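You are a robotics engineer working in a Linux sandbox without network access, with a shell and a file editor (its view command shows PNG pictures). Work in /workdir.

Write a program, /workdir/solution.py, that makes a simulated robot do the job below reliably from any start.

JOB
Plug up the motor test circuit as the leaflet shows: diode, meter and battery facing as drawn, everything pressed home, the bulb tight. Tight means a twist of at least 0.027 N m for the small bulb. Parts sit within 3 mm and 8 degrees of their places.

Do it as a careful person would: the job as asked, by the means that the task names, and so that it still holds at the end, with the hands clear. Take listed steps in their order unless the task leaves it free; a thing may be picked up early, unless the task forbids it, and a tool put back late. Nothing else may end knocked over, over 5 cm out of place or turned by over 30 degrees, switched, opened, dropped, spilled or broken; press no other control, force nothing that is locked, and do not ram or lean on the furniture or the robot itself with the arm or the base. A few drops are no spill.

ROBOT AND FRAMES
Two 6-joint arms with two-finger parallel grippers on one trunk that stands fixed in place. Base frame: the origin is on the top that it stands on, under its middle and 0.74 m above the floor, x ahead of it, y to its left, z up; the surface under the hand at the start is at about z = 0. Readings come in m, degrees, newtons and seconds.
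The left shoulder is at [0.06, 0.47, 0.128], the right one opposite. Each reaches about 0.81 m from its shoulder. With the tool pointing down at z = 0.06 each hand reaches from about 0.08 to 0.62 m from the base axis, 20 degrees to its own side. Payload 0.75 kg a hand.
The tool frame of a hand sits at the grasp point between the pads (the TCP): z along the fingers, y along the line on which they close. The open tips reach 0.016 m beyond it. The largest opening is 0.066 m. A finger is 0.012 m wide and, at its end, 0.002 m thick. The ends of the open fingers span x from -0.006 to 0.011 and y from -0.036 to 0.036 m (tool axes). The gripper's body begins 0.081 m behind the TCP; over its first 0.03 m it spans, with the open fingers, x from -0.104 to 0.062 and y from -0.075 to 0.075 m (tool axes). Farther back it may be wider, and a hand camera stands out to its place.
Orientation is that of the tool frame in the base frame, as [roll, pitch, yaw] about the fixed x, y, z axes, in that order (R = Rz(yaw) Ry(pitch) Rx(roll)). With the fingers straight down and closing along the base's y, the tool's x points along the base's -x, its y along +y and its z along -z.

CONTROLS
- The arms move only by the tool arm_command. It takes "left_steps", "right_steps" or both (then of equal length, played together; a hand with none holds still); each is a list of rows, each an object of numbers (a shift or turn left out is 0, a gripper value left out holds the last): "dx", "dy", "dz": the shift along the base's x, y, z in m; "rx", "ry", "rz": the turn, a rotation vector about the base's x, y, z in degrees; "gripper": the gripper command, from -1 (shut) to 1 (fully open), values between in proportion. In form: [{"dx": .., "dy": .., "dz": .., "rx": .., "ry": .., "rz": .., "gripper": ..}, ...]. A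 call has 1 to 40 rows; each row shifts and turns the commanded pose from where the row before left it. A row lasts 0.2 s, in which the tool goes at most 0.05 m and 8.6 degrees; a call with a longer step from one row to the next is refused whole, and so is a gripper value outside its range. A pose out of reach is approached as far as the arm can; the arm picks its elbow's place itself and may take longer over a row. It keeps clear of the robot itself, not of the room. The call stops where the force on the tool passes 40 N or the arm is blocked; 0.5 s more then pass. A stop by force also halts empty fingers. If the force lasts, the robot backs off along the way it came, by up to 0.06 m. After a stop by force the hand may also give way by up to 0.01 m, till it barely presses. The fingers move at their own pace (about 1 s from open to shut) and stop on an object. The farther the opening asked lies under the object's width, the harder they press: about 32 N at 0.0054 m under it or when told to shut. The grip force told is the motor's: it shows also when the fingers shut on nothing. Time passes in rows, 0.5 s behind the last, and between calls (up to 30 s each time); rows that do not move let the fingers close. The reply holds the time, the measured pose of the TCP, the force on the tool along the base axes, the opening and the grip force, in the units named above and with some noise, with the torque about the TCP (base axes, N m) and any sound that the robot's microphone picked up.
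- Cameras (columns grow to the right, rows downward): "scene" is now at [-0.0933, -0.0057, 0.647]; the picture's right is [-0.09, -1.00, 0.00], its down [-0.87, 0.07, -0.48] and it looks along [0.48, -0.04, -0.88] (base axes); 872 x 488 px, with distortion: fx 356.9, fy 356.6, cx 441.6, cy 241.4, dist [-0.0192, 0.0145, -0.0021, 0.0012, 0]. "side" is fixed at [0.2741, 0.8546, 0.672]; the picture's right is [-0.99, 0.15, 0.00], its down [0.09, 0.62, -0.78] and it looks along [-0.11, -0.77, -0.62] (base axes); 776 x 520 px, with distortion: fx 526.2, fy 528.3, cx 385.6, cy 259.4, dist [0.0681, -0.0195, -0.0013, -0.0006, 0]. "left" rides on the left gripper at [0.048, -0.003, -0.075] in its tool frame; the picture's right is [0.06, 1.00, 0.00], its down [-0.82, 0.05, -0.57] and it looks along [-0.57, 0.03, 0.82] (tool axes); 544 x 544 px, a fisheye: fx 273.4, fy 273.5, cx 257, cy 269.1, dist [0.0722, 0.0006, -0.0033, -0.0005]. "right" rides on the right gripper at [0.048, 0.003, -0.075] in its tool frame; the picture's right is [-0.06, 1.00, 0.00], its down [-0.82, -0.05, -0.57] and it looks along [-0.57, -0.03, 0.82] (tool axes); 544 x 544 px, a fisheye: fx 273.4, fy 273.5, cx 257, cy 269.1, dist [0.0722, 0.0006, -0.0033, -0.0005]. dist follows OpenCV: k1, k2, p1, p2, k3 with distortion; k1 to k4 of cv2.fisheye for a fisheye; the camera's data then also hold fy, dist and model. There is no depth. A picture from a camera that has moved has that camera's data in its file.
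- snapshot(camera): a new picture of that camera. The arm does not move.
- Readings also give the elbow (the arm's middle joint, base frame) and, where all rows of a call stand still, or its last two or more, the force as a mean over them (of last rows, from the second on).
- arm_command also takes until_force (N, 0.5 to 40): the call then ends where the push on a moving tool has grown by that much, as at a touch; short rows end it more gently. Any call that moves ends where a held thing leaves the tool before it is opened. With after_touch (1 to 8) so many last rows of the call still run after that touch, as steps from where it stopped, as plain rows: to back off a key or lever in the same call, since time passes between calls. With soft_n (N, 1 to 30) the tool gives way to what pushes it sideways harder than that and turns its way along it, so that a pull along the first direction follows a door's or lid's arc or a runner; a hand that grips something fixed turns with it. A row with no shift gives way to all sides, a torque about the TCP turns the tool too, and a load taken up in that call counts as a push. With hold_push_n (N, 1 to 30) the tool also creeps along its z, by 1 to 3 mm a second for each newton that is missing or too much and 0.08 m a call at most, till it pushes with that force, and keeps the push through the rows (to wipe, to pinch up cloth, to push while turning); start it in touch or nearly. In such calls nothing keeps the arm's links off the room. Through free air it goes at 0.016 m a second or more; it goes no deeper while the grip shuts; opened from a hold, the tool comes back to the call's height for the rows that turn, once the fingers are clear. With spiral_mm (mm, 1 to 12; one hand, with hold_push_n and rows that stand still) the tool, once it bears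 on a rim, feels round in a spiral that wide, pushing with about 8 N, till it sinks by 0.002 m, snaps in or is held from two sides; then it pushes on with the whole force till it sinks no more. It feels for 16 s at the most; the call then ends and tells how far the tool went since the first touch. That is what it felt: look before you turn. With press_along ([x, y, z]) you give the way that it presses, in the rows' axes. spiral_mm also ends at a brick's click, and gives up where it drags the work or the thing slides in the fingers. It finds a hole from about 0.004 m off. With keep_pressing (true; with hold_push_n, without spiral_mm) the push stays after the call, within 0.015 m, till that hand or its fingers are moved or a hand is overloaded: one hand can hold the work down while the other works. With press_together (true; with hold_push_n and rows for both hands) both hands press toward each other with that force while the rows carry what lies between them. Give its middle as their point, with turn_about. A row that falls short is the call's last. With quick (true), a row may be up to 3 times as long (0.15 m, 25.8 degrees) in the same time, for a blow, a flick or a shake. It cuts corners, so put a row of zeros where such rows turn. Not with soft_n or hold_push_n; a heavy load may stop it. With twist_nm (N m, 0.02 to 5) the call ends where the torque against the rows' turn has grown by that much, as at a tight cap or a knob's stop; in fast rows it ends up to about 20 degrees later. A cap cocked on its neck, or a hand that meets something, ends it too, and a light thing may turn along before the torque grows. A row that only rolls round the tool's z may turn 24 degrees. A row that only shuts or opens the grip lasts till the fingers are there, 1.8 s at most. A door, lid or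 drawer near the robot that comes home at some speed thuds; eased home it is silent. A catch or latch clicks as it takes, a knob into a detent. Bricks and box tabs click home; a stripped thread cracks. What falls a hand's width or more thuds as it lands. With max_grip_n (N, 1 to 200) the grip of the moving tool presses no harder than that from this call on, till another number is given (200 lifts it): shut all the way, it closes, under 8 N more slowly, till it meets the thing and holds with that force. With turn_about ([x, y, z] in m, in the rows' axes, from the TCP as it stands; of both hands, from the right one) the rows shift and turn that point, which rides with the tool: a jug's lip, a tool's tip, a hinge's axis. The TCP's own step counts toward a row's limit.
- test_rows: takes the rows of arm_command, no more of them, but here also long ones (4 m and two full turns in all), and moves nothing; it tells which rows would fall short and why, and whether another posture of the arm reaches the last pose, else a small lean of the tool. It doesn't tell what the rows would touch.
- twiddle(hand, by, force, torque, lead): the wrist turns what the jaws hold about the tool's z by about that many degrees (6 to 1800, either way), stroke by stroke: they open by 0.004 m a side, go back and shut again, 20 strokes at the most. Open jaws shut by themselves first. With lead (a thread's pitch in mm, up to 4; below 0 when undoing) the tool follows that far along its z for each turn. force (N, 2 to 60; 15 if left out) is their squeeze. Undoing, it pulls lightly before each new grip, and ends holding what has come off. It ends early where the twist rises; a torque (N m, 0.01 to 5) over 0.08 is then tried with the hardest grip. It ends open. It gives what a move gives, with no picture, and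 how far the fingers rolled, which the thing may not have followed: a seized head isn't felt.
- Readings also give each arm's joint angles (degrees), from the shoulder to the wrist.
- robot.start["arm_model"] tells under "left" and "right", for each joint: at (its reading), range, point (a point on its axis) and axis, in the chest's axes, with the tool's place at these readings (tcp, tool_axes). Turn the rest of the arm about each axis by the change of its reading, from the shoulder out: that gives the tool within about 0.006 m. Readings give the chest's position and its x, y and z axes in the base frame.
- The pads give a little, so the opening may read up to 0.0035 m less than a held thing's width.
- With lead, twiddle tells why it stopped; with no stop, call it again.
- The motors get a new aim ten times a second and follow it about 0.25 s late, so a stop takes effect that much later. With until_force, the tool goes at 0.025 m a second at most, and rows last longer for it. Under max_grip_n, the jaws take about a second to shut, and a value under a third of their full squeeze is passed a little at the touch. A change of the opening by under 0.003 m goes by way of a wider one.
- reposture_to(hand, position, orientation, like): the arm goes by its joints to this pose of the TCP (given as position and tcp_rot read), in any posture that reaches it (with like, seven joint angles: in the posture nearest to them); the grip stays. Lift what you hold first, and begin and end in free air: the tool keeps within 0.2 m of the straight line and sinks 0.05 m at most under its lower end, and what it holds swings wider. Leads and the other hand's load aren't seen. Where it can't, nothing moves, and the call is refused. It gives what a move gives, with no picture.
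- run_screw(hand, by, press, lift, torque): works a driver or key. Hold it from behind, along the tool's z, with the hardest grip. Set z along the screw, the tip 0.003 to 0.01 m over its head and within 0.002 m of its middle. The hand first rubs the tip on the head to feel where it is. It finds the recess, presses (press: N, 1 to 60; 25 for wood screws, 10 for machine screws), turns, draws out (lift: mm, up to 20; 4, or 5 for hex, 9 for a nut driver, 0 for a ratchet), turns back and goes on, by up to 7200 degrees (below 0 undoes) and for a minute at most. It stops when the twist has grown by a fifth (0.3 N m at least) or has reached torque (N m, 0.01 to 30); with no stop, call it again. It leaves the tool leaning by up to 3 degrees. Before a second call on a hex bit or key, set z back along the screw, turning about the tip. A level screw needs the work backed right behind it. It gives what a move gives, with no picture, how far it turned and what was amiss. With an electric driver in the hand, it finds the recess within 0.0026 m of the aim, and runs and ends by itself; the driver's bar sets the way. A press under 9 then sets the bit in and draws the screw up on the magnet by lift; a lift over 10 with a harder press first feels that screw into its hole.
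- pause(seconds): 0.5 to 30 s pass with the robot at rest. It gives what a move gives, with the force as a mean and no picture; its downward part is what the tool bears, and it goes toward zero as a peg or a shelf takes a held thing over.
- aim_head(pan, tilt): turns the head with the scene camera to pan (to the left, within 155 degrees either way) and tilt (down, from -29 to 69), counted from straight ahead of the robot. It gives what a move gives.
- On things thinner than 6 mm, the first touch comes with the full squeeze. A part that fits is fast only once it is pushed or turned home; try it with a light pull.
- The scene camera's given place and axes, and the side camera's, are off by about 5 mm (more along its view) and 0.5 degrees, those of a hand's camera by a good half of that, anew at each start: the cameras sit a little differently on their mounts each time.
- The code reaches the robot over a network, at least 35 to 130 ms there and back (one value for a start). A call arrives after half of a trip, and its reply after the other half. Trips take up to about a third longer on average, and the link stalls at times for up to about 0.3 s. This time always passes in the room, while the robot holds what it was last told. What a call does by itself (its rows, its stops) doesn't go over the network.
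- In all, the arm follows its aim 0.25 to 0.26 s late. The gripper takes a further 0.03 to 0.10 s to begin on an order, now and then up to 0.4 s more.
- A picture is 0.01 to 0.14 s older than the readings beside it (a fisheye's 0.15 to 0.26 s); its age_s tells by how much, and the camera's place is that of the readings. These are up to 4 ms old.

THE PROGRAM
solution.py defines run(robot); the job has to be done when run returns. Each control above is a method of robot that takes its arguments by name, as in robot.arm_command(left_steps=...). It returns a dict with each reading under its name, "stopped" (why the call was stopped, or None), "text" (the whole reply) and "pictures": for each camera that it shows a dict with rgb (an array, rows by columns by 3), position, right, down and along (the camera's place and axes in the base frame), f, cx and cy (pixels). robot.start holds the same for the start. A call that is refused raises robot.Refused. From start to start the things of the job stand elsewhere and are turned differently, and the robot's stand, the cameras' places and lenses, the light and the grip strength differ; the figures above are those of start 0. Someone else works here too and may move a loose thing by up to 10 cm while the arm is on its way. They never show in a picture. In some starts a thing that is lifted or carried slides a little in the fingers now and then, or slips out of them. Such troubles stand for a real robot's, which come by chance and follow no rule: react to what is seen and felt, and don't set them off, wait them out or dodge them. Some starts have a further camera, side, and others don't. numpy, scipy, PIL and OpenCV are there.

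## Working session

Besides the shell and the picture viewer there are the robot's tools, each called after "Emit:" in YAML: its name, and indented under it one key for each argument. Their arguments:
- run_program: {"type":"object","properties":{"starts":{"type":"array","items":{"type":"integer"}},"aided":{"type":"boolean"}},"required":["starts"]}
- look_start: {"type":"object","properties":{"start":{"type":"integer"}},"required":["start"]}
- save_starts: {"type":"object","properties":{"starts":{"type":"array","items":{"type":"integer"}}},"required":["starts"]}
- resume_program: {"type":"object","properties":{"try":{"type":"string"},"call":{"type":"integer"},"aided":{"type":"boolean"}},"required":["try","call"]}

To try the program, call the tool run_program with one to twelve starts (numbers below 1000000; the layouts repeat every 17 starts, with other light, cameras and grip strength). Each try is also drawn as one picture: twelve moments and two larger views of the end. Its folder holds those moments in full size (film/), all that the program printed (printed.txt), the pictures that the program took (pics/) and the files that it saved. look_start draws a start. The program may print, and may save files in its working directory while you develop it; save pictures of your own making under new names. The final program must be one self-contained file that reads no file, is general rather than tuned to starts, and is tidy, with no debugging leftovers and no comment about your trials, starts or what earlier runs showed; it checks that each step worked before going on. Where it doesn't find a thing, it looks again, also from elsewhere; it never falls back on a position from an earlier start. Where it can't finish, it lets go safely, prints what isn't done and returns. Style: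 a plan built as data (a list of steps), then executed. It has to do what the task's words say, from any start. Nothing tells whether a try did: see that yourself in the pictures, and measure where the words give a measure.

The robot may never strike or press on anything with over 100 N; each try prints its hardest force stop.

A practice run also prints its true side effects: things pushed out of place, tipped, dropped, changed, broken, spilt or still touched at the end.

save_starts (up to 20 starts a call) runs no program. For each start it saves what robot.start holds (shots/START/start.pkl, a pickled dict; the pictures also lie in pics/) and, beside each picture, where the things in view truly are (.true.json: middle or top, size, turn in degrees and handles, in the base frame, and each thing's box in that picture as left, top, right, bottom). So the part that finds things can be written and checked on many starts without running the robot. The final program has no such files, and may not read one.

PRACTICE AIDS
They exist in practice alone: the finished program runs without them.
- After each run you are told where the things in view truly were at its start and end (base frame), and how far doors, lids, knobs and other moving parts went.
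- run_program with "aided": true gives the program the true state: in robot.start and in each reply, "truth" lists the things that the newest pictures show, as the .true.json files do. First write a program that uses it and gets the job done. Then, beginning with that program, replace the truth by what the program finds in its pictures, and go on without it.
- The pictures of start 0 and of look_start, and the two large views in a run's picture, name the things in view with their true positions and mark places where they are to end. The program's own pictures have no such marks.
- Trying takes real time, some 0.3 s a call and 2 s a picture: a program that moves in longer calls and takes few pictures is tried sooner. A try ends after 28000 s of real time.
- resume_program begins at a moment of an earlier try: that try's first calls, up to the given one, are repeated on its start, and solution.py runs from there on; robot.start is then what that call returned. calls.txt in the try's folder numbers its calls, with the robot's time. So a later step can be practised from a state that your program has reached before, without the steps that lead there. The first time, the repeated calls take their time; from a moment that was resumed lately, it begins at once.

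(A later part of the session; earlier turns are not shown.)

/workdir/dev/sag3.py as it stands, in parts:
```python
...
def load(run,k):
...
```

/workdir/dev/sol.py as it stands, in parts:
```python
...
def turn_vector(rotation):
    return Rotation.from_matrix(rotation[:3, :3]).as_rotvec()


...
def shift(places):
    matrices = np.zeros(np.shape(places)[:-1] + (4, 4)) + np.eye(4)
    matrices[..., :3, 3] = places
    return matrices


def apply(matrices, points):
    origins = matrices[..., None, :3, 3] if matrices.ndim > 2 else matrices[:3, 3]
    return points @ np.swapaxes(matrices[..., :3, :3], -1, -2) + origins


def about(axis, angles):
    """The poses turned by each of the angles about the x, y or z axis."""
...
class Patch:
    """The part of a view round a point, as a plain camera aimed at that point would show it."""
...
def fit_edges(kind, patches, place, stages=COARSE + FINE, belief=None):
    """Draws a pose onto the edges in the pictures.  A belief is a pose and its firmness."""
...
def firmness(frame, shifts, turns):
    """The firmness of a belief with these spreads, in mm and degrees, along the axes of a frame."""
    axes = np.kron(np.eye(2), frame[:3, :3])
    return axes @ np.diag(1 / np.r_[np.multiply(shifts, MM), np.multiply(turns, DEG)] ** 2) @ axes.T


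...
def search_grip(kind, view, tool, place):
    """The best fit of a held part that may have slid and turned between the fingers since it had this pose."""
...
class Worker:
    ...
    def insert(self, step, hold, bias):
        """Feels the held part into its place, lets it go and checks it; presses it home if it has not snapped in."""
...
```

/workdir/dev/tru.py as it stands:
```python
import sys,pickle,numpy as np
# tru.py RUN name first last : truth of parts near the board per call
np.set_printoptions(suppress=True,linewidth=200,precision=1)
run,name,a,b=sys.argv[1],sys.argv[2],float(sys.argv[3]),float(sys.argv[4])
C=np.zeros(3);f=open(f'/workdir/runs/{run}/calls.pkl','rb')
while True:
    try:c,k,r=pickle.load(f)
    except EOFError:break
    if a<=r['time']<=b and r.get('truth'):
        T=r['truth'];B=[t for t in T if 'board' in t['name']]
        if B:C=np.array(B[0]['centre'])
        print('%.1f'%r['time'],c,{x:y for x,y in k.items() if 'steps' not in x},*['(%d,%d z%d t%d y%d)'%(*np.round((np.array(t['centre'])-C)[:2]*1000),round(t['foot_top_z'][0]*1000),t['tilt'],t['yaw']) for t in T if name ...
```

View /workdir/v/a.png

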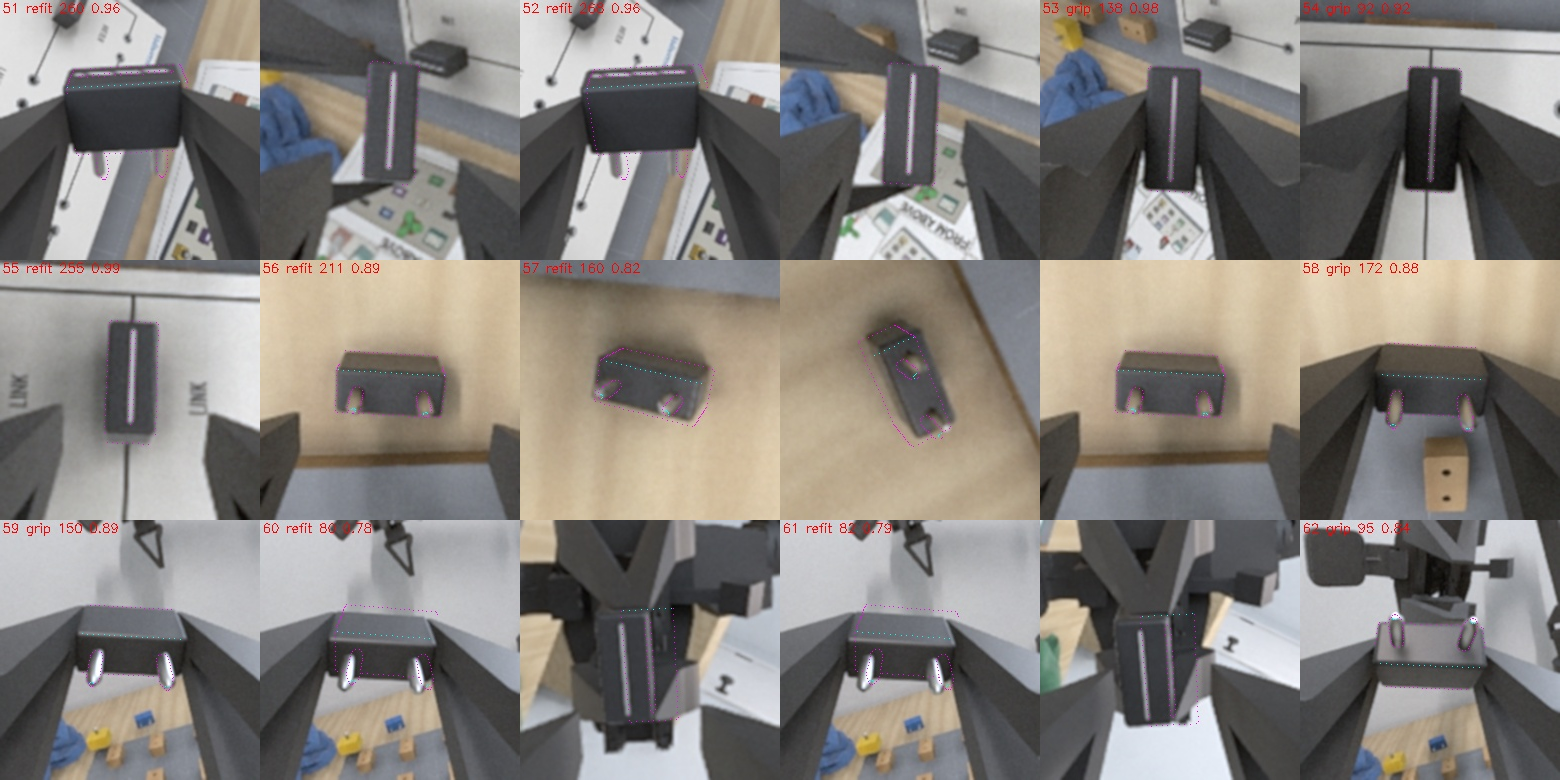

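```bash
cd /workdir; awk '$2>=1202 && $2<=1236' runs/020_start3/trace.txt | cut -c1-250 | grep -v TRUTH; echo; awk '$2>=1191 && $2<=1330' runs/020_start2/trace.txt | cut -c1-220 | grep -v "spread\|follow\|TRUTH"; python3 dev/tru.py 020_start2 prop 1214 1240 | cut -c1-120
```

```text
667 1202.8   glide left 55 err [ 0.7 -2.2  2.7] [-0.8 -0.1  0. ] dq [-0.06, -0.15, -0.28, -0.21, -0.2, 0.3]
668 1202.8   registered 3 [-0.8  0.3  0.6]
668 1202.8  refit #149 fuse moved [-1.3  0.1  1. ] [-0.9 -2.1 -0.1] score 336 share 0.66 len 276
668 1202.8 ===== set_in knob 2 3 cpu 109 wall 2133
668 1202.8  route knob 135 10548 cost 5.4 l/w22/l44/c0.7+3.5/g6.5 l/w22/l45/c0.7+1.2/g6.5
669 1211.7   follow left 4 q [ -31.   -9.  152.   45.   67. -144.] err [-1.   1.7 -1. ] [ 0.1 -0.3  0. ]
670 1212.7   spread left 34.6 -> 35.0 0.0 moved [-0.4 -0.1 -0.4] [0. 0. 0.]
671 1212.7  refit #150 knob moved [ 0.2  1.9 -0.5] [0.8 0.1 0.8] score 122 share 0.90 len 121
671 1212.7  refit #151 knob moved [ 0.2  1.2 -0.9] [1.1 0.2 0.2] score 110 share 0.86 len 89
672 1213.9    ! arm_command ["left hand out of reach, approached as far as the arm can: row 2 (row 2: the arm would meet the robot's body; short by 0.008 m and 0.0 degrees)"]
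672 1213.9 SETBACK the left arm was stopped: out of reach
673 1215.3   spread left 41.0 -> 40.7 0.2 moved [-0.  -0.1 -0. ] [0. 0. 0.]
674 1216.1   glide left 4 err [-0.4  0.1 -0.7] [-0.2 -0.1  0.2] dq [-0.3, 0.17, 0.21, 0.23, -0.07, -0.51]
675 1218.9   spread left 66.0 -> 65.7 0.1 moved [1.1 0.4 0.6] [0. 0. 0.]
676 1221.7   follow left 2 q [   4.  -18.  136.   17.   71. -123.] err [-0.6 -0.5 -0.8] [-0.1  0.1 -0. ]
678 1225.2   follow left 3 q [  41.  -15.  131.  -13.   76. -134.] err [ 0.3 -1.   1. ] [0.2 0.2 0.3]
679 1225.2  search #152 link at [-89.8 382.7   0.7] tilt 74 score -41 share 0.40 cpu 0.9
679 1225.2  search #153 knob at [-87.9 389.4  10.7] tilt 90 score 114 share 0.80 cpu 0.5
679 1225.2  route knob 132 10548 cost 5.3 l/w22/l44/c0.7+3.4/g6.5 l/w22/l45/c0.7+1.2/g6.5
680 1232.2   follow left 4 q [ -31.   -8.  152.   45.   67. -145.] err [-3.5 -0.3 -2.1] [ 0.1 -0.1 -0.4]
681 1233.5   spread left 34.6 -> 35.0 0.0 moved [-0.2  0.3 -0.8] [0. 0. 0.]
682 1233.5  refit #154 knob moved [-0.9  0.6 -0.6] [1.  0.1 1.1] score 125 share 0.89 len 121
682 1233.5  refit #155 knob moved [-0.9  0.3 -0.8] [ 1.3 -0.1  0.6] score 107 share 0.84 len 101
683 1234.7    ! arm_command ["left hand out of reach, approached as far as the arm can: row 2 (row 2: the arm would meet the robot's body; short by 0.007 m and 0.0 degrees)"]
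683 1234.7 SETBACK the left arm was stopped: out of reach
684 1236.0   spread left 41.0 -> 40.7 0.1 moved [-0.1 -0.1 -0.1] [0. 0. 0.]

642 1191.0   glide left 55 err [-0.2  0.1  6.4] [-0.3 -0.5 -0. ] dq [0.11, -0.67, -0.04, -0.31, 0.15, 0.16]
643 1191.0   registered 4 [ 1.4  1.4 -0.2]
643 1191.0  refit #138 motor moved [-0.4 -1.9 -0.8] [ 0.  -0.5 -0.6] score 219 share 0.93 len 180
643 1191.0 ===== set_in propeller 0 1 cpu 119 wall 2172
643 1191.0  route propeller 5 66 cost 0.8 r/w12/l0/c0.0+0.7/g6.5 r/w12/l0/c0.0+0.2/g6.5
646 1195.8  refit #139 propeller moved [ 1.1  0.  -0.1] [-0.7  0.3 -0.1] score 474 share 0.95 len 194
646 1195.8  refit #140 propeller moved [ 0.9  0.  -0.1] [-0.1 -0.3  0. ] score 504 share 0.95 len 215
647 1197.9   glide right 29 err [-1.7  0.4 -0.8] [-0.3  0.3  0.1] dq [0.43, 0.33, -0.06, 0.07, 0.2, 0.31]
648 1199.1   glide right 7 err [ 0.6 -0.9 -0.5] [-0.2 -0.2  0.1] dq [-0.07, 0.05, 0.07, -0.3, -0.06, 0.03]
649 1200.0   glide right 4 err [0.9 0.5 1.6] [ 0.5 -0.1  0.2] dq [-0.37, -0.38, -0.08, 0.28, 0.05, -0.72]
650 1200.9   glide right 2 err [0.9 0.6 1.5] [ 0.3 -0.2 -0.3] dq [-0.12, -0.32, -0.1, 0.01, 0.05, 0.2]
651 1201.7   glide right 2 err [0.8 0.7 1.4] [ 0.1 -0.4 -0. ] dq [0.16, -0.28, -0.11, -0.27, 0.05, 0.34]
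652 1202.5   glide right 2 err [0.9 0.8 1.3] [ 0.3 -0.2 -0. ] dq [-0.08, -0.26, -0.11, 0.0, -0.02, -0.06]
653 1204.0   shut right 200.0 -> 10.8 33.3 moved [ 0.1 -0.   0.3] [-0.8  1.7  0.6]
654 1206.1   glide right 45 err [-3.1 -4.1 -5.9] [-1.3  1.   0. ] dq [-0.03, 0.84, 0.69, 0.01, 0.15, -0.04]
655 1206.1   registered 1 [-1.1  0.5 -0.6]
655 1206.1  inhand #141 propeller moved(tool) [-0.6  0.  -1.2] [-0.1 16.6  5.4] score 114 share 0.92 len 95
655 1206.1  route propeller 1 73 cost 0.3 r/w12/l0/c0.0+0.0/g5.0 r/w12/l17/c0.0+0.3/g6.5
658 1213.6   registered 2 [ 0.1 -0.7 -0.8]
658 1213.6  inhand #142 propeller moved(tool) [ 0.1 -0.   0.1] [-0.3  1.5 -0.1] score 142 share 0.93 len 92
659 1215.4   glide right 10 err [0.1 1.3 0.9] [ 0.  -0.1 -0. ] dq [0.07, 0.23, -0.55, -0.04, 0.27, 0.0]
660 1216.6   glide right 9 err [ 0.9  0.  -0.8] [ 0.1 -0.1  0.1] dq [-0.11, -0.02, 0.19, 0.02, -0.37, -0.13]
661 1217.4   glide right 3 err [-0.1 -0.7  1.6] [-0.1  0.1 -0.1] dq [-0.05, -0.07, -0.22, 0.11, 0.42, -0.05]
662 1218.3   glide right 2 err [-0.1 -0.5 -1.2] [-0.4  0.2 -0.2] dq [-0.01, 0.29, -0.31, 0.02, 0.48, 0.08]
663 1219.1   glide right 1 err [ 0.2 -0.3 -1.2] [-0.1 -0.1  0. ] dq [0.01, 0.07, 0.13, -0.14, -0.1, 0.03]
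664 1219.9   glide right 1 err [-0.9  0.1  0.7] [ 0.1 -0.1  0.3] dq [0.1, -0.31, 0.41, -0.06, -0.35, -0.12]
665 1227.7    ! arm_command ['the right tool went since the first touch: [-0.0036, 0.0075, -0.0077]', 'stopped in row 1 (right hand): the held thing left the tool; the commanded pose is now the measured one']
665 1227.7   bear right 15 {'spiral_mm': 3} - went [-3.2 10.5 -9.7] [ 3.7 -2.2  0.4] open 0.0 part z 95.5
667 1231.2   glide right 55 err [ 1.9 -3.9  3.8] [ 0.  -0.2 -0.6] dq [-0.27, -0.62, 0.33, -0.23, 0.29, 0.26]
668 1231.2   registered 1 [ 1.5 -0.6 -0.2]
668 1231.2  refit #143 propeller moved [-0.2  0.7 -1.4] [1.3 1.5 4.6] score -142 share 0.21 len 211
673 1238.1  refit #144 propeller moved [-1.   1.4  0.9] [2.4 5.4 2.4] score -97 share 0.26 len 222
673 1238.1 SETBACK it does not sit in its place
678 1244.8  search #145 propeller at [51.4 34.8 67.2] tilt 90 score -87 share 0.22 cpu 1.1
678 1244.8  leads propeller 2 (134,44):103 (72,62):32 cpu 0.5
683 1254.1  search #146 propeller at [131.   49.7  36.5] tilt 88 score -147 share 0.23 cpu 1.5
714 1299.3  leads propeller 1 (114,34):47 cpu 0.3
719 1309.5  search #147 propeller at [101.9  24.8  43.2] tilt 90 score -215 share 0.16 cpu 1.2
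1215.4 arm_command {} (61,39 z114 t2 y-158)
1216.6 arm_command {} (62,38 z105 t2 y-158)
1217.4 arm_command {} (61,37 z103 t2 y-159)
1218.3 arm_command {} (61,37 z100 t2 y-159)
1219.1 arm_command {} (61,37 z100 t2 y-158)
1219.9 arm_command {} (60,38 z102 t2 y-158)
1227.7 arm_command {'hold_push_n': 15, 'press_along': [0, 0, -1], 'spiral_mm': 3} (59,46 z57 t57 y171)
1229.3 arm_command {} (59,43 z66 t37 y-175)
1231.2 arm_command {} (58,45 z69 t34 y-171)
1233.4 arm_command {} (58,45 z69 t34 y-171)
1234.8 arm_command {} (58,45 z69 t34 y-171)
1238.1 arm_command {} (58,45 z69 t34 y-171)
1239.6 arm_command {} (58,45 z69 t34 y-171)
```

```bash
cd /workdir/dev; cat src/60_space* src/75_scout*
```

```text
# ---------------------------------------------------------------- getting about

# No loose part reaches above this level; the hands travel over it.
CLUTTER = Body(box(3000, 3000, -100, 66))
DOWN = about(Y, np.pi)


@dataclass(eq=False)
class Part:
    """A part and its pose: on the bench or, while it is held, in the tool's frame.

    With it go the views that it was measured in and the log odds that it does not face the other way.
    """
    kind: Kind
    place: np.ndarray
    views: list = field(default_factory=list)
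    sureness: float = 0.0

    @property
    def core(self):
        return apply(self.place, self.kind.core)

    @property
    def solid(self):
        return self.kind.body.at(self.place)


def parking(arm):
    return arm.base @ shift([0.27, -0.5 * arm.side, 0.28]) @ DOWN


class Space:
    """What stands on the bench, and ways for the arms that keep clear of it."""

    def __init__(self, rig, stand):
        self.rig = rig
        self.furniture = joined([BACKDROP, STANDS.at(stand)])
        self.loose, self.seated = [], []
        self.dice = np.random.default_rng(0)

    def obstacles(self, without=()):
        return joined([FIXTURE, self.furniture, *[p.solid for p in self.loose + self.seated if p not in without]])

    def taken(self):
        """The room that is known to be taken up by something other than the bench."""
        return joined([self.furniture, *[part.solid for part in self.loose + self.seated]])

    def lying(self, kind):
        return [part for part in self.loose if part.kind is kind]

    def skyline(self):
        return joined([CLUTTER, self.furniture, *[part.solid for part in self.seated]])

    def raised(self, arm, q):
        """These joint angles, or those that lift the hand straight up out of the clutter."""
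        lift = CLUTTER.corners[:, 2].max() + 22 * MM - arm.cloud(q)[:, 2].min()
        return arm.joints_for(shift(lift * Z) @ arm.tool_at(q)) if lift > 5 * MM else q

    def way(self, arm, goal):
        """Joint angles through which the arm gets to the goal, or None."""
        other = self.rig.other(arm)
        hazards = ((self.skyline(), 15 * MM), (other.solid(other.q), 45 * MM))
        last = arm.joints_for(goal)
        start, end = self.raised(arm, arm.q), self.raised(arm, last)

        def pinch(corners):
            """By how much a way lacks the berth due to the hazards; less is due near its ends."""
            cloud = arm.cloud(np.vstack([np.linspace(a, b, 14) for a, b in zip(corners, corners[1:])]))
            gone = np.r_[0, np.cumsum(np.linalg.norm(np.diff(cloud, axis=0), axis=-1).max(1))]
            lack = 0
            for solid, berth in hazards:
                gaps = np.array([solid.near(points.mean(0), 0.45).gaps(points).min() for points in cloud])
                ends = np.minimum(gaps[0] + 0.1 * gone, gaps[-1] + 0.1 * (gone[-1] - gone))
                lack = max(lack, np.max(np.minimum(berth, ends - 2 * MM) - gaps) * 15 * MM / berth)
            return lack

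        detours = self.dice.normal(size=(60, 6)) * np.linspace(0.05, 0.6, 60)[:, None] * [1, 0.6, 0.6, 1, 0.6, 1]
        middles = [[]] + [[arm.joints_for(shift(lift * Z) @ arm.tool_at(q)) for q in (start, end)] for lift in (0.04, 0.09)]
        least, best = 7 * MM, None
        for middle in middles + [[q] for q in np.clip((start + end) / 2 + detours, LOWEST, HIGHEST)]:
            if least > 0 and all(np.all((q >= LOWEST) & (q <= HIGHEST)) for q in middle):
                lack = pinch([start, *middle, end])
                if lack < least:
                    least, best = lack, [arm.q, start, *middle, end, last]
        return best and [b for a, b in zip(best, best[1:]) if b is not a]

    def travel(self, arm, goal):
        other = self.rig.other(arm)
        if not other.load and min(arm.side * (other.tool - tool)[1, 3] for tool in (arm.tool, goal)) < 0.3:
            self.park(other)
        corners = self.way(arm, goal)
        if not corners:
            raise Setback(f"no free way for the {arm.hand} arm")
        self.rig.follow(arm, corners)

    def park(self, arm):
        corners = self.way(arm, parking(arm)) if distance(arm.tool, parking(arm)) > 0.05 else None
        if corners:
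            self.rig.follow(arm, corners)

    def viewpoints(self, arm, point):
        """Two tool poses, soon reached, from which the hand's camera sees the point from different sides."""
        leans = [np.eye(4), *about(X, [-0.3, 0.3]), *about(Y, [-0.5, -0.3, 0.25, 0.45])]
        tools = shift(point) @ products(about(Z, np.arange(12) * 30 * DEG), DOWN, leans, shift([-0.005, 0, -0.075]))
        lowest = apply(tools, finger_cloud(WIDEST)[::8])[..., 2].min(1)
        tools = shift(np.maximum(0.086 - lowest, 0)[:, None] * Z) @ tools
        obstacles = joined([self.furniture, *[part.solid for part in self.seated]])
        q = arm.joints_for(tools)
        eyes = (tools @ arm.eye)[:, :3, 3]
        hidden = [joined([FIXTURE, obstacles]).hits(eye, point[None], 4 * MM).min() < 0.85 for eye in eyes]
        costs = arm.strain(tools) + 2.0 * np.array(hidden) + 1.5 * (1 - unit(eyes - point)[:, 2])
        costs[obstacles.gaps(apply(tools, hand_cloud(WIDEST)[::4])).min(1) < 18 * MM] = np.inf
        apart = np.arccos(np.clip(unit(eyes - point) @ unit(eyes - point).T, -1, 1))
        total = (costs + 0.15 * np.abs(q - arm.q).max(1))[:, None] + costs + 0.3 * np.abs(q[:, None] - q).max(2) \
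            + 6 * np.maximum(36 * DEG - apart, 0)
        i, j = np.unravel_index(total.argmin(), total.shape)
        return total[i, j], [tools[i], tools[j]]

    def free_spot(self, arm, attitude):
        """A pose with this lean of the tool, over a level and empty spot that both arms can reach, and the spot's height."""
        grid, obstacles = level_grid(-0.06 * X, 0.2, 0.35, 5 * MM), self.obstacles()
        free = [np.array([obstacles.gaps(row + z * MM * Z) > 0 for row in grid]) for z in (6, 16, 26)]
        on_mat = np.array([FIXTURE.gaps(row + 6 * MM * Z) < 0 for row in grid])
        room = np.max([cv2.distanceTransform(np.uint8(floor & free[1] & free[2]), cv2.DIST_L2, 5) * 5 * MM
                       for floor in (free[0], on_mat)], 0)
        grid[..., 2] = 12 * MM * on_mat
        costs = np.linalg.norm(grid - apply(arm.base, 0.19 * X), axis=-1) / 0.15 + np.maximum(55 * MM - room, 0) / (8 * MM)
        best = np.argsort(costs, axis=None)[:60]
        tools = products(shift(grid.reshape(-1, 3)[best] + 0.1 * Z), about(Z, np.arange(8) * 45 * DEG), pose(attitude[:3, :3]))
        lows = shift(-0.08 * Z) @ tools
        costs = np.repeat(costs.ravel()[best], 8) + arm.strain(tools) + arm.strain(lows) \
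            + tightness(self.furniture.gaps(apply(lows, PALM.cloud[::3])).min(1), 10 * MM, 30 * MM)
        return tools[costs.argmin()], tools[costs.argmin(), 2, 3] - 0.1


# ---------------------------------------------------------------- looking about

# For the left hand: the tool's place in mm, and its turns about x, y and z in degrees.
BOARD_VIEWS = [(20, 80, 160, 0, 0, 0), (-20, 70, 130, 0, 0, -80), (0, 50, 130, 0, 0, -150),
               (-30, 40, 150, -50, 0, -90), (-20, 110, 140, 10, -25, -30), (30, 110, 140, 0, 25, 0)]
TABLE_VIEWS = [(80, 250, 170, 0, 0, 0), (80, 400, 170, 0, 0, 0), (-80, 360, 170, 0, 0, 0),
               (-100, 180, 170, 0, 0, 0), (-150, 110, 170, 0, 15, -60)]
HEAD_AIMS = [(0, 62), (20, 55), (-20, 55), (0, 45)]


def believable(fit, doubt=0):
    return fit.score > 30 and fit.score + 250 * fit.share > 225 + doubt


def squared_up(kind, place):
    """The same pose, but for a round part with its x axis level, and for the propeller with its blades' top side up."""
    if kind is PROPELLER and place[2, 2] < 0:
        return place @ shift(7.5 * MM * Z) @ about(X, np.pi)
    return place if kind.symmetry else place @ about(Z, np.arctan2(-place[2, 0], place[2, 1]))


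class Scout:
    """Calibrates the arms on the board, finds the loose parts and measures how they lie."""

    def __init__(self, rig):
        self.rig, self.survey = rig, None
        self.duds = []
        for arm in rig.arms:
            rig.follow(arm, [arm.joints_for(parking(arm))])
        benches = (find_board(self.head_view(*aim)) for aim in HEAD_AIMS)
        bench = next((bench for bench in benches if bench is not None), None)
        if bench is None:
            raise Setback("the board is not to be seen")
        self.stand = inverse(bench)
        self.space = Space(rig, self.stand)
        calibrations = [Calibration(arm, self.stand) for arm in rig.arms]
        self.survey = Survey([view for c in calibrations for view in self.calibrate(c)] + [self.overview()])

    def head_view(self, pan, tilt):
        """A view from the head, with the camera's pose in the robot's base frame."""
        self.rig.call("aim_head", pan=pan, tilt=tilt)
        picture = self.rig.robot.snapshot(camera="scene")["pictures"]["scene"]
        return View(picture, given_camera(picture), [200] * 3, slack=8 * MM)

    def overview(self):
        view = self.head_view(*HEAD_AIMS[0])
        view.camera, view.blockers = self.stand @ view.camera, [arm.solid(arm.q) for arm in self.rig.arms]
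        view.white = np.float32(np.median(board_white(view), 0))
        return view

    def tour(self, arm, stops, offset=0 * Z):
        """Gives a view from each of the stops that the arm can get to."""
        for x, y, z, roll, pitch, yaw in stops:
            tool = shift(np.array([x, -arm.side * y, z]) * MM + offset) @ about(X, -arm.side * roll * DEG) \
                @ about(Y, pitch * DEG) @ about(Z, -arm.side * yaw * DEG) @ DOWN
            if np.isfinite(arm.strain(tool)) and self.space.way(arm, tool):
                self.space.travel(arm, tool)
                yield self.rig.look(arm, slack=2 * MM)

    def calibrate(self, calibration):
        """Calibrates an arm on the board's sockets; gives the views that it took of the board and the table."""
        arm, views = calibration.arm, []
        for view in self.tour(arm, BOARD_VIEWS):
            view, points, pixels = registered(roughly_registered(view), (8 * MM, 4 * MM, 1.5 * MM), 30 * WOBBLE)
            if len(points) >= 6:
                calibration.add(arm.q, view, points, pixels)
                views.append(view)
        if len(views) < 3:
            raise Setback(f"the {arm.hand} camera does not make out the board")
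        arm.white = np.median(np.vstack([board_white(view) for view in views]), 0)
        for view in views:
            view.white = np.float32(arm.white)
        calibration.add(None, placed(views[0], arm.eye), *spot_fingertips(arm, views))
        for view in self.tour(arm, TABLE_VIEWS):
            view, points, pixels = registered(view, (5 * MM, 1.5 * MM), 6 * WOBBLE)
            if len(points) >= 4:
                calibration.add(arm.q, view, points, pixels)
            views.append(view)
        self.space.park(arm)
        return views

    def look_round(self, offset):
        """Surveys the whole table anew, from stops that are shifted by the offset."""
        views = []
        for arm in self.rig.arms:
            self.rig.spread(arm, WIDEST)
            views += self.tour(arm, BOARD_VIEWS[:1] + TABLE_VIEWS, offset)
            self.space.park(arm)
        self.survey = Survey(views + [self.overview()])

    def close_views(self, point):
        """Two close views of a point, by the arm that is best placed for it."""
        (cost, tools), arm = min(((self.space.viewpoints(arm, point), arm) for arm in self.rig.arms), key=lambda o: o[0][0])
        if not np.isfinite(cost):
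            raise Setback("no camera can be brought near")
        self.rig.spread(arm, WIDEST)
        views = []
        for tool in tools:
            self.space.travel(arm, tool)
            views.append(self.rig.look(arm))
        return views

    def inspect(self, kind, point, views):
        """Notes the part of this kind, or of its colour, that the views show near the point."""
        fit, kind = max(((search_pose(k, views, point), k) for k in KINDS if k.colour == kind.colour), key=lambda o: o[0].score)
        part = Part(kind, squared_up(kind, fit.place), views)
        if believable(fit, self.doubt(part.core)) and self.space.taken().gaps(part.core) > 0:
            self.space.loose.append(part)
        else:
            self.duds.append(point)

    def doubt(self, point):
        """How much speaks against a spot for having let one down before."""
        return 25 * min(sum(np.linalg.norm(point - dud) < 15 * MM for dud in self.duds), 3)

    def follow_leads(self, kind, count, survey, most):
        """Inspects the likeliest spots of a survey until so many loose parts of the kind are known."""
        leads = survey.leads(kind, self.space.taken()) if len(self.space.lying(kind)) < count else []
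        leads.sort(key=lambda lead: self.doubt(lead[0]) - lead[1])
        for point, _ in leads[:count + most]:
            if len(self.space.lying(kind)) < count and self.space.taken().gaps(point) > 4 * MM:
                try:
                    self.inspect(kind, point, self.close_views(point))
                except Setback:
                    self.duds.append(point)

    def find(self, kind, count, last_seen):
        """Sees to it that so many loose parts of the kind are known: looks where one was last seen, then all round."""
        if len(self.space.lying(kind)) < count and last_seen is not None:
            point = last_seen * [1, 1, 0] + (max(floors_near(last_seen)) + 12 * MM) * Z
            with suppress(Setback):
                views = self.close_views(point)
                self.inspect(kind, point, views)
                self.follow_leads(kind, count, Survey(views), 0)
        for offset in (0 * Z, [-0.04, 0.03, -0.02], [0.02, -0.05, 0.02]):
            if len(self.space.lying(kind)) < count:
                self.look_round(np.array(offset))
                self.follow_leads(kind, count, self.survey, 3)
```

```bash
cd /workdir; cat > dev/evgrip.py <<'E'
import os;os.environ['OPENBLAS_NUM_THREADS']='1'
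import sys,pickle,numpy as np,glob
sys.path.insert(0,'/workdir/dev');import sol;from sol import *
np.set_printoptions(suppress=True,linewidth=200,precision=1,sign=' ',floatmode='fixed')
K={k.name:k for k in KINDS};rng=np.random.default_rng(0);out=[]
def mv(kind,a,b,tool):
    R=tool[:3,:3].T;return np.r_[R@(apply(a,kind.core)-apply(b,kind.core))*1000,np.degrees(R@turn_vector(a@inverse(b)))]
for run in sys.argv[2:]:
  for p in sorted(glob.glob(f'/workdir/runs/{run}/d/*_grip.pkl')):
    kn,V,tool,place,est=pickle.load(open(p,'rb'));kind=K[kn];v=V[0];v.rgb=cv2.imdecode(v.rgb,1)
    patches=[Patch(v,apply(place,kind.core),kind.reach+8*MM)];tight=firmness(tool,(1.5,1,1.5),(1.5,.7,1.5))
    h0=fit_edges(kind,patches,place,belief=(place,tight));h1=search_grip(kind,v,tool,place);S=[]
    pivot=tool@shift(TIP-6*MM*Z)
    for d,a in((3,0),(0,10),(6,0),(3,20)):
        u=rng.uniform(0,2*np.pi);P=pivot@shift(d*MM*np.array([np.cos(u),0,np.sin(u)]))@about(Y,a*DEG*rng.choice([-1,1]))@inverse(pivot)@h0.place
        f=fit_edges(kind,patches,P,belief=(P,tight));m=mv(kind,f.place,h0.place,tool);S.append((f.score,f.share,np.linalg.norm(m[:3]),m[4]))
    out.append((p,kn,h0.score,h0.share,mv(kind,h0.place,place,tool),h1.score,h1.share,mv(kind,h1.place,place,tool),S))
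pickle.dump(out,open(sys.argv[1],'wb'))
E
(python3 dev/evgrip.py /tmp/g1.pkl 020_start1 020_start2 & python3 dev/evgrip.py /tmp/g2.pkl 020_start3 020_start4; wait); python3 - <<'E'
import pickle,numpy as np
np.set_printoptions(suppress=True,linewidth=200,precision=1,sign=' ',floatmode='fixed')
O=pickle.load(open('/tmp/g1.pkl','rb'))+pickle.load(open('/tmp/g2.pkl','rb'));print(len(O))
for p,kn,s0,h0,m0,s1,h1,m1,S in O:
    if s1-s0>18 or h0<.78 or np.abs(m0[[0,2,4]]).max()>2.5:print(p[23:24],p[27:30],'%-8s'%kn[:8],'H0 %3d %.2f'%(s0,h0),m0[[0,2,4]],'H1 %3d %.2f'%(s1,h1),m1[[0,2,4]])
s0=np.array([o[2] for o in O]);h0=np.array([o[3] for o in O]);S=np.array([o[8] for o in O])
for j,n in enumerate(('3mm','10deg','6mm','20deg')):
    print(n,'loss',np.percentile(s0-S[:,j,0],[10,25,50,75,90]),'share loss',np.percentile(100*(h0-S[:,j,1]),[10,25,50,75,90]),'left mm',np.percentile(S[:,j,2],[25,50,75,90]),'deg',np.percentile(np.abs(S[:,j,3]),[25,50,75,90]))
E
```

```text
172
1 036 link     H0 228 0.97 [-0.5 -4.0  1.4] H1 251 0.95 [-1.2 -2.8  4.2]
1 051 link     H0  79 0.75 [ 0.1  0.0  0.1] H1  77 0.75 [ 0.3 -0.1 -0.9]
1 055 link     H0 189 0.94 [-0.1  0.0  0.0] H1 220 1.00 [-2.9  2.7 -6.2]
2 026 link     H0 132 0.98 [ 0.2  4.6  0.8] H1 123 0.98 [ 0.5  3.6  8.9]
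2 028 link     H0 118 0.84 [ 1.9  3.0  0.2] H1 125 0.88 [ 1.4  4.2  2.6]
2 042 link     H0 227 0.95 [ 0.4 -0.4 -0.6] H1 257 0.94 [ 0.3 -0.2 -3.5]
2 045 link     H0 114 0.97 [ 1.6 -2.6  0.3] H1 116 0.97 [ 1.7 -2.8  0.5]
2 069 diode    H0 390 0.99 [-0.4  1.3  0.8] H1 416 0.98 [-0.8  2.3  2.3]
2 099 bulb hol H0 149 0.90 [-2.1  1.5  1.1] H1 168 0.90 [-2.1  1.4  3.1]
2 100 bulb hol H0 111 0.75 [-1.2  3.3  1.0] H1 105 0.73 [-1.1  3.3  3.1]
2 141 propelle H0  17 0.54 [-0.1 -2.8  0.4] H1 113 0.92 [-0.6 -1.2 16.6]
3 027 link     H0 121 0.99 [-2.0 -3.7  0.1] H1 120 0.99 [-1.8 -3.7  1.8]
3 035 link     H0  98 1.00 [-2.7  0.3  0.0] H1  97 1.00 [-2.8  0.5 -0.0]
3 062 link     H0 -66 0.11 [ 0.2  0.9 -0.4] H1  95 0.84 [  5.7  -5.1 -49.6]
3 077 diode    H0 116 0.70 [-0.5 -0.4  0.2] H1 131 0.71 [ -2.7  -1.3 -25.9]
3 089 diode    H0 247 0.99 [-3.2  0.3  1.0] H1 246 0.98 [-3.3  0.6  1.5]
3 119 bulb hol H0  33 0.67 [-0.2  0.4  0.0] H1  39 0.67 [-0.2  0.5 -0.3]
3 141 fuse     H0 268 0.97 [ 0.6 -1.2  1.2] H1 315 0.93 [-11.5  12.9 -18.8]
4 053 diode    H0 157 0.95 [ 0.1 -1.2  0.0] H1 185 0.85 [ -0.9  -3.7 -18.2]
4 055 diode    H0 302 0.87 [-1.0  5.0  0.4] H1 317 0.95 [  0.5   5.2  12.2]
4 091 bulb hol H0 108 0.77 [ 0.0 -0.5  0.5] H1 112 0.76 [ 0.1 -0.5  1.4]
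4 132 propelle H0 111 0.68 [-2.0 -0.4  1.0] H1 175 0.93 [-0.8 -1.2 13.8]
4 143 battery  H0 208 0.76 [ 0.5  1.4  2.3] H1 206 0.75 [ 0.5  1.4  2.7]
3mm loss [-5.4 -2.2 -0.5  0.8  2.2] share loss [-1.3 -0.5 -0.0  0.2  0.7] left mm [ 0.1  0.2  0.4  0.9] deg [ 0.1  0.2  0.3  0.6]
10deg loss [   4.2   18.6   40.8   72.7  110.1] share loss [  0.3   4.0   9.1  14.7  22.2] left mm [ 1.1  1.8  2.9  4.0] deg [ 8.4  9.3  9.6  9.9]
6mm loss [ -2.3   1.6  59.4 212.4 281.7] share loss [-0.6  0.1 18.3 50.4 61.1] left mm [ 0.6  3.8  6.0  7.7] deg [ 0.1  0.2  0.5  0.9]
20deg loss [  26.3   56.6  110.1  168.2  228.7] share loss [  5.9  18.6  28.8  38.7  50.0] left mm [ 2.1  2.9  4.4  5.9] deg [ 19.3  19.7  20.0  20.2]
```

```bash
cd /workdir/dev; cat src/35_hand* src/70_grasp*
```

```text
# ---------------------------------------------------------------- the hands

WIDEST = 66 * MM
TIP = np.array([2.75, 0, 16]) * MM
TIP_WIDTH = 11.5 * MM


def finger(side):
    """A finger in the tool's frame, with the hand shut: a wedge that grows from its tip."""
    sections = ((-45, -10, 23, 24), (16, -3, 8.5, 2))
    wedge = stack(*[(rectangle(high - low, thick, (low + high) / 2, side * thick / 2), z)
                    for z, low, high, thick in sections])
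    return Body(wedge, box(46, 26, -81, -42, x=11, y=side * 13), spacing=4 * MM)


FINGERS = {side: finger(side) for side in (-1, 1)}
PALM = Body(box(70, 150, -125, -78, x=5), box(106, 56, -135, -78, x=-53), box(34, 36, -110, -65, x=47),
            box(90, 90, -235, -125), spacing=14 * MM)
LIMB = Body(box(70, 70, 40, 335), spacing=35 * MM)


def finger_solid(opening):
    return joined([body.at(shift(side * opening / 2 * Y)) for side, body in FINGERS.items()])


def hand_solid(opening):
    return joined([finger_solid(opening), PALM])


def finger_cloud(opening):
    return np.vstack([body.cloud + side * opening / 2 * Y for side, body in FINGERS.items()])


def hand_cloud(opening):
    return np.vstack([finger_cloud(opening), PALM.cloud])


# ---------------------------------------------------------------- grasps and routes

PAD = lattice(np.arange(-8, 18.1, 1.0), [0], np.arange(-10, 15.6, 1.5)) * MM
PAD_DEPTH = -np.max((PAD + 0.2 * MM * Y) @ FINGERS[1].normals[:6].T - FINGERS[1].levels[:6], 1, initial=-1,
                    where=np.abs(FINGERS[1].normals[:6, 1]) < 0.5)
PAD, PAD_DEPTH = PAD[PAD_DEPTH > 0], PAD_DEPTH[PAD_DEPTH > 0]
PASS_COST = 2.0
PASS_GAPE = 5 * MM
LEAST_SPLAY = 55 * DEG


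@dataclass(eq=False)
class Grasp:
    """The tool's pose in the part's frame, the width held, the middle of the contact and a cost."""
    tool: np.ndarray
    width: float
    contact: np.ndarray
    cost: float = 0.0


@dataclass(eq=False)
class Hold:
    """An arm's grasp on a part in a given pose, and how far each finger opens from the part there."""
    arm: Arm
    grasp: Grasp
    place: np.ndarray
    gape: float = PASS_GAPE
    cost: float = 0.0

    @property
    def tool(self):
        return self.place @ self.grasp.tool

    @property
    def worth(self):
        return self.cost + self.grasp.cost

    @property
    def opening(self):
        return min(self.grasp.width + 2 * self.gape, WIDEST)


def piece_grasps(kind, piece, closing):
    """The grasps that close on one piece of a part along one direction."""
    solid = Body(piece)
    width = np.ptp(solid.corners @ closing)
    sideways = np.sum(np.abs(solid.normals @ closing) > 0.99) and np.ptp(solid.corners[:, 0]) > 20 * MM
    offsets = lattice([-5, 0, 5] if sideways else [0], [0], [-7.5, -5, -2.5, 0, 3]) * MM - (TIP - 6 * MM * Z)
    offsets[:, 0] *= kind.symmetry > 0
    facing = pose(axes_from(-Z if abs(closing[2]) < 0.5 else Y, closing), solid.middle)
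    tools = products(facing, about(Y, np.arange(24) * 15 * DEG), about(Z, [0, np.pi]), shift(offsets))
    touching = np.maximum(*[solid.gaps(apply(tools, PAD + side * (width / 2 - 0.4 * MM) * Y)) for side in (-1, 1)]) < 0
    others = [Body(other).cloud[::3] for other in kind.body.pieces if other is not piece and np.ptp(other.rings[..., 2]) > MM]
    gaps = np.ones(len(tools))
    for opening in (width, width + 2 * PASS_GAPE) if others else ():
        gaps = np.minimum(gaps, finger_solid(opening).gaps(apply(inverse(tools), np.vstack(others))).min(1))
    grasps = []
    for tool, touches, gap in zip(tools, touching, gaps):
        if touches.any() and PAD_DEPTH[touches].max() > 3 * MM and gap > 1.4 * MM:
            middle = PAD[touches].mean(0)
            spread = np.linalg.norm(PAD[touches] - middle, axis=1).mean()
            cost = 2 * max(1 - PAD_DEPTH[touches].max() / (7 * MM), 0) + max(1 - spread / (5.5 * MM), 0) \
                + np.linalg.norm(apply(tool, middle) - kind.core) / (30 * MM) + 0.5 * max(1 - gap / (4 * MM), 0)
            grasps.append(Grasp(tool, width, apply(tool, middle), cost + 0.5 * abs(closing[2])))
    return grasps


def hub_grasps():
    """The grasps of the propeller: from above, on what its hub stands out over the blades."""
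    tools = products(shift(6.5 * MM * Z), about(Z, np.arange(30, 360, 60) * DEG), DOWN, shift(-TIP * [0.8, 0, 1]))
    return [Grasp(tool, 11.5 * MM, 7.5 * MM * Z) for tool in tools]


def presses_of(kind):
    """The poses of the tool, given as grasps, in which both fingertips bear on the part's shoulders."""
    span, height = np.multiply(SHOULDERS[kind], MM)
    tools = products(shift(height * Z), about(Z, [np.pi / 2, -np.pi / 2]), DOWN, about(Y, np.arange(-2, 3) * 12 * DEG), shift(-TIP))
    return [Grasp(tool, span, height * Z) for tool in tools]


@cache
def grasps_of(kind):
    if kind is PROPELLER:
        return hub_grasps()
    closings = [X, Y, Z] if kind.symmetry else list(about(Z, np.arange(6) * 30 * DEG)[:, :3, 0])
    stout = [piece for piece in kind.body.pieces if np.ptp(piece.rings, axis=(0, 1)).min() > 8 * MM]
    return [grasp for piece in stout for closing in closings for grasp in piece_grasps(kind, piece, closing)]


def tightness(gaps, least, ample):
    """A cost that is nil for ample gaps, grows as they narrow and is infinite under the least."""
    return np.where(gaps < least, np.inf, 2.5 * np.clip((ample - gaps) / (ample - least), 0, 1) ** 2)


def bench_holds(arms, grasps, places, obstacles, most_lean=50 * DEG):
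    """The holds, cheapest first, with which a part can be taken from or left at one of the places."""
    obstacles = obstacles.near(places[0][:3, 3], 0.25)
    close = obstacles.near(places[0][:3, 3], 0.1)
    gapes = np.array([0, 2.5, 4, 6.5]) * MM
    holds, known = [], {}

    def room(tool, width):
        """How tight it is for the hand in this pose, and how far its fingers can gape."""
        cost = tightness(obstacles.gaps(apply(tool, PALM.cloud[::3])).min(), 5 * MM, 20 * MM)
        if np.isinf(cost) or close.gaps(apply(tool, FINGERS[1].corners + width / 2 * Y)).min() < 0:
            return np.inf, 0
        gaps = np.minimum.accumulate([close.gaps(apply(tool, finger_cloud(width + 2 * gape))).min() for gape in gapes])
        costs = tightness(gaps[1:], 1.2 * MM, 5 * MM) + [1.0, 0.3, 0]
        return cost + costs.min(), gapes[1 + costs.argmin()]

    for place in places:
        tools = place @ np.array([grasp.tool for grasp in grasps])
        upright = np.flatnonzero(-tools[:, 2, 2] > np.cos(most_lean))
        tools = tools[upright]
        strains = [np.max([arm.strain(t) for t in (tools, shift(0.04 * Z) @ tools, tools @ shift(-0.045 * Z))], 0) for arm in arms]
        for i in np.flatnonzero(np.isfinite(strains).any(0)):
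            grasp, tool = grasps[upright[i]], tools[i]
            key = tuple(np.round(np.r_[tool[:3].ravel(), grasp.width], 4))
            cost, gape = known[key] = known.get(key) or room(tool, grasp.width)
            cost += 1.2 * (np.arccos(min(-tool[2, 2], 1)) / (45 * DEG)) ** 2
            holds += [Hold(arm, grasp, place, gape, cost + strain[i]) for arm, strain in zip(arms, strains)]
    return sorted((hold for hold in holds if np.isfinite(hold.cost)), key=lambda hold: hold.worth)


def passing_costs(grasp, others):
    """How tight it is for a hand with this grasp and a hand with each of the others on the same part."""
    relative = inverse(grasp.tool) @ np.array([other.tool for other in others])
    widths = np.array([other.width for other in others])
    gaps = np.where(relative[:, 2, 2] < np.cos(LEAST_SPLAY), 1.0, -1.0)
    for width in set(widths):
        for extra, points in ((0, 9), (2 * PASS_GAPE, 2), (0, 2)):
            these = (widths == width) & (gaps > 2 * MM)
            for own, other, matrices in ((grasp.width, width, relative[these]), (width, grasp.width, inverse(relative[these]))):
                cloud = np.vstack([finger_cloud(other + extra)[::points], PALM.cloud[::3 * points]])
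                found = hand_solid(own + extra).gaps(apply(matrices, cloud))
                found[:, -len(PALM.cloud[::3 * points]):] -= 4 * MM
                gaps[these] = np.minimum(gaps[these], found.min(1, initial=1))
    return tightness(gaps, 2 * MM, 7 * MM)


MEETINGS = products(shift(lattice([-0.06, -0.01], [0], [0.19, 0.25])), about(Z, np.arange(-2, 3) * 18 * DEG),
                    about(X, np.arange(-2, 3) * 18 * DEG), about(Y, np.arange(24) * 15 * DEG))


def meeting(giver, held, taker, taken, skyline):
    """The cost and the part's pose of the best place for passing it from one grasp to the other."""
    left, right = (held, taken) if giver.hand == "left" else (taken, held)
    across = right.tool[:3, 2] - left.tool[:3, 2]
    frame = pose(axes_from(across, left.tool[:3, 2] + 0.01 * left.tool[:3, 0]), held.contact) @ about(X, np.pi / 2)
    places = MEETINGS @ inverse(frame)
    costs = np.zeros(len(places))
    for arm, grasp in ((giver, held), (taker, taken)):
        tools = places @ grasp.tool
        costs += np.maximum(arm.strain(tools), arm.strain(tools @ shift(-0.07 * Z)))
        costs += 0.25 * (1 + tools[:, 2, 2]) + 0.04 * np.abs(arm.joints_for(tools)[:, 3:]).sum(1)
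    for i in np.argsort(costs)[:40]:
        tools = [places[i] @ grasp.tool @ shift(-back * Z) for grasp in (held, taken) for back in (0, 0.07)]
        if np.isfinite(costs[i]) and skyline.gaps(apply(np.array(tools), hand_cloud(WIDEST)[::4])).min() > 15 * MM:
            return costs[i], places[i]
    return np.inf, None


def varied(holds, count):
    """The cheapest of the holds, with those that are much like a cheaper one set back."""
    ups = np.array([hold.grasp.tool[2, :3] for hold in holds[:1500]])
    widths = np.array([hold.grasp.width for hold in holds[:1500]])
    alike_ones = np.tril((ups @ ups.T > np.cos(10 * DEG)) & (np.abs(widths[:, None] - widths) < MM), -1).sum(1)
    return [holds[i] for i in np.argsort([hold.worth for hold in holds[:1500]] + 0.5 * np.sqrt(alike_ones))[:count]]


def single_passes(firsts, lasts):
    """Chains with one pass, each given as its cost, its start, the grasps taken over and its end."""
    lasts = list({hold.grasp: hold for hold in lasts[::-1]}.values())[::-1]
    for a in varied(firsts, 24):
        facing = [b for b in lasts if a.grasp.tool[:3, 2] @ b.grasp.tool[:3, 2] < np.cos(LEAST_SPLAY)][:150]
        if facing:
            costs = passing_costs(a.grasp, [b.grasp for b in facing]) + [b.worth for b in facing]
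            yield from ((a.worth + PASS_COST + costs[i], a, [facing[i].grasp], facing[i]) for i in np.argsort(costs)[:2])


def double_passes(kind, firsts, lasts):
    """Chains in which the other hand holds the part while the first takes a new grasp."""
    middles = sorted(grasps_of(kind), key=lambda grasp: grasp.cost)[:700]
    firsts, lasts = varied(firsts, 6), varied(lasts, 6)
    tight = {hold: passing_costs(hold.grasp, middles) for hold in firsts + lasts}
    for a, b in itertools.product(firsts, lasts):
        costs = tight[a] + tight[b] + [grasp.cost for grasp in middles]
        yield a.worth + b.worth + 2 * PASS_COST + costs.min(), a, [middles[costs.argmin()], b.grasp], b


def cheapest_route(kind, arms, starts, ends, skyline):
    """Holds that take a part from one of the starts to one of the ends, passing it twice at the most.

    The first is the start and the last the end; those between are where the other hand takes over.
    """
    finishes = {(hold.arm, hold.grasp): hold for hold in ends[::-1]}
    routes = [(a.worth + finishes[a.arm, a.grasp].cost, [a, finishes[a.arm, a.grasp]])
              for a in starts if (a.arm, a.grasp) in finishes] + [(np.inf, None)]
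    for passes in (1, 2):
        chains, best = [], min(cost for cost, _ in routes)
        for arm in arms:
            firsts = [a for a in starts if a.arm is arm]
            lasts = [b for b in ends if (b.arm is arm) == (passes == 2)]
            if firsts and lasts and firsts[0].worth + lasts[0].worth + passes * (PASS_COST + 0.5) < best:
                chains += single_passes(firsts, lasts) if passes == 1 else double_passes(kind, firsts, lasts)
        for cost, start, grasps, end in sorted((c for c in chains if c[0] < best), key=lambda chain: chain[0])[:14]:
            route = [start]
            for grasp in grasps:
                giver = route[-1].arm
                taker = arms[giver is arms[0]]
                more, place = meeting(giver, route[-1].grasp, taker, grasp, skyline)
                route.append(Hold(taker, grasp, place))
                cost += more
            if np.isfinite(cost):
                routes.append((cost, route + [end]))
    return min(routes, key=lambda route: route[0])
```

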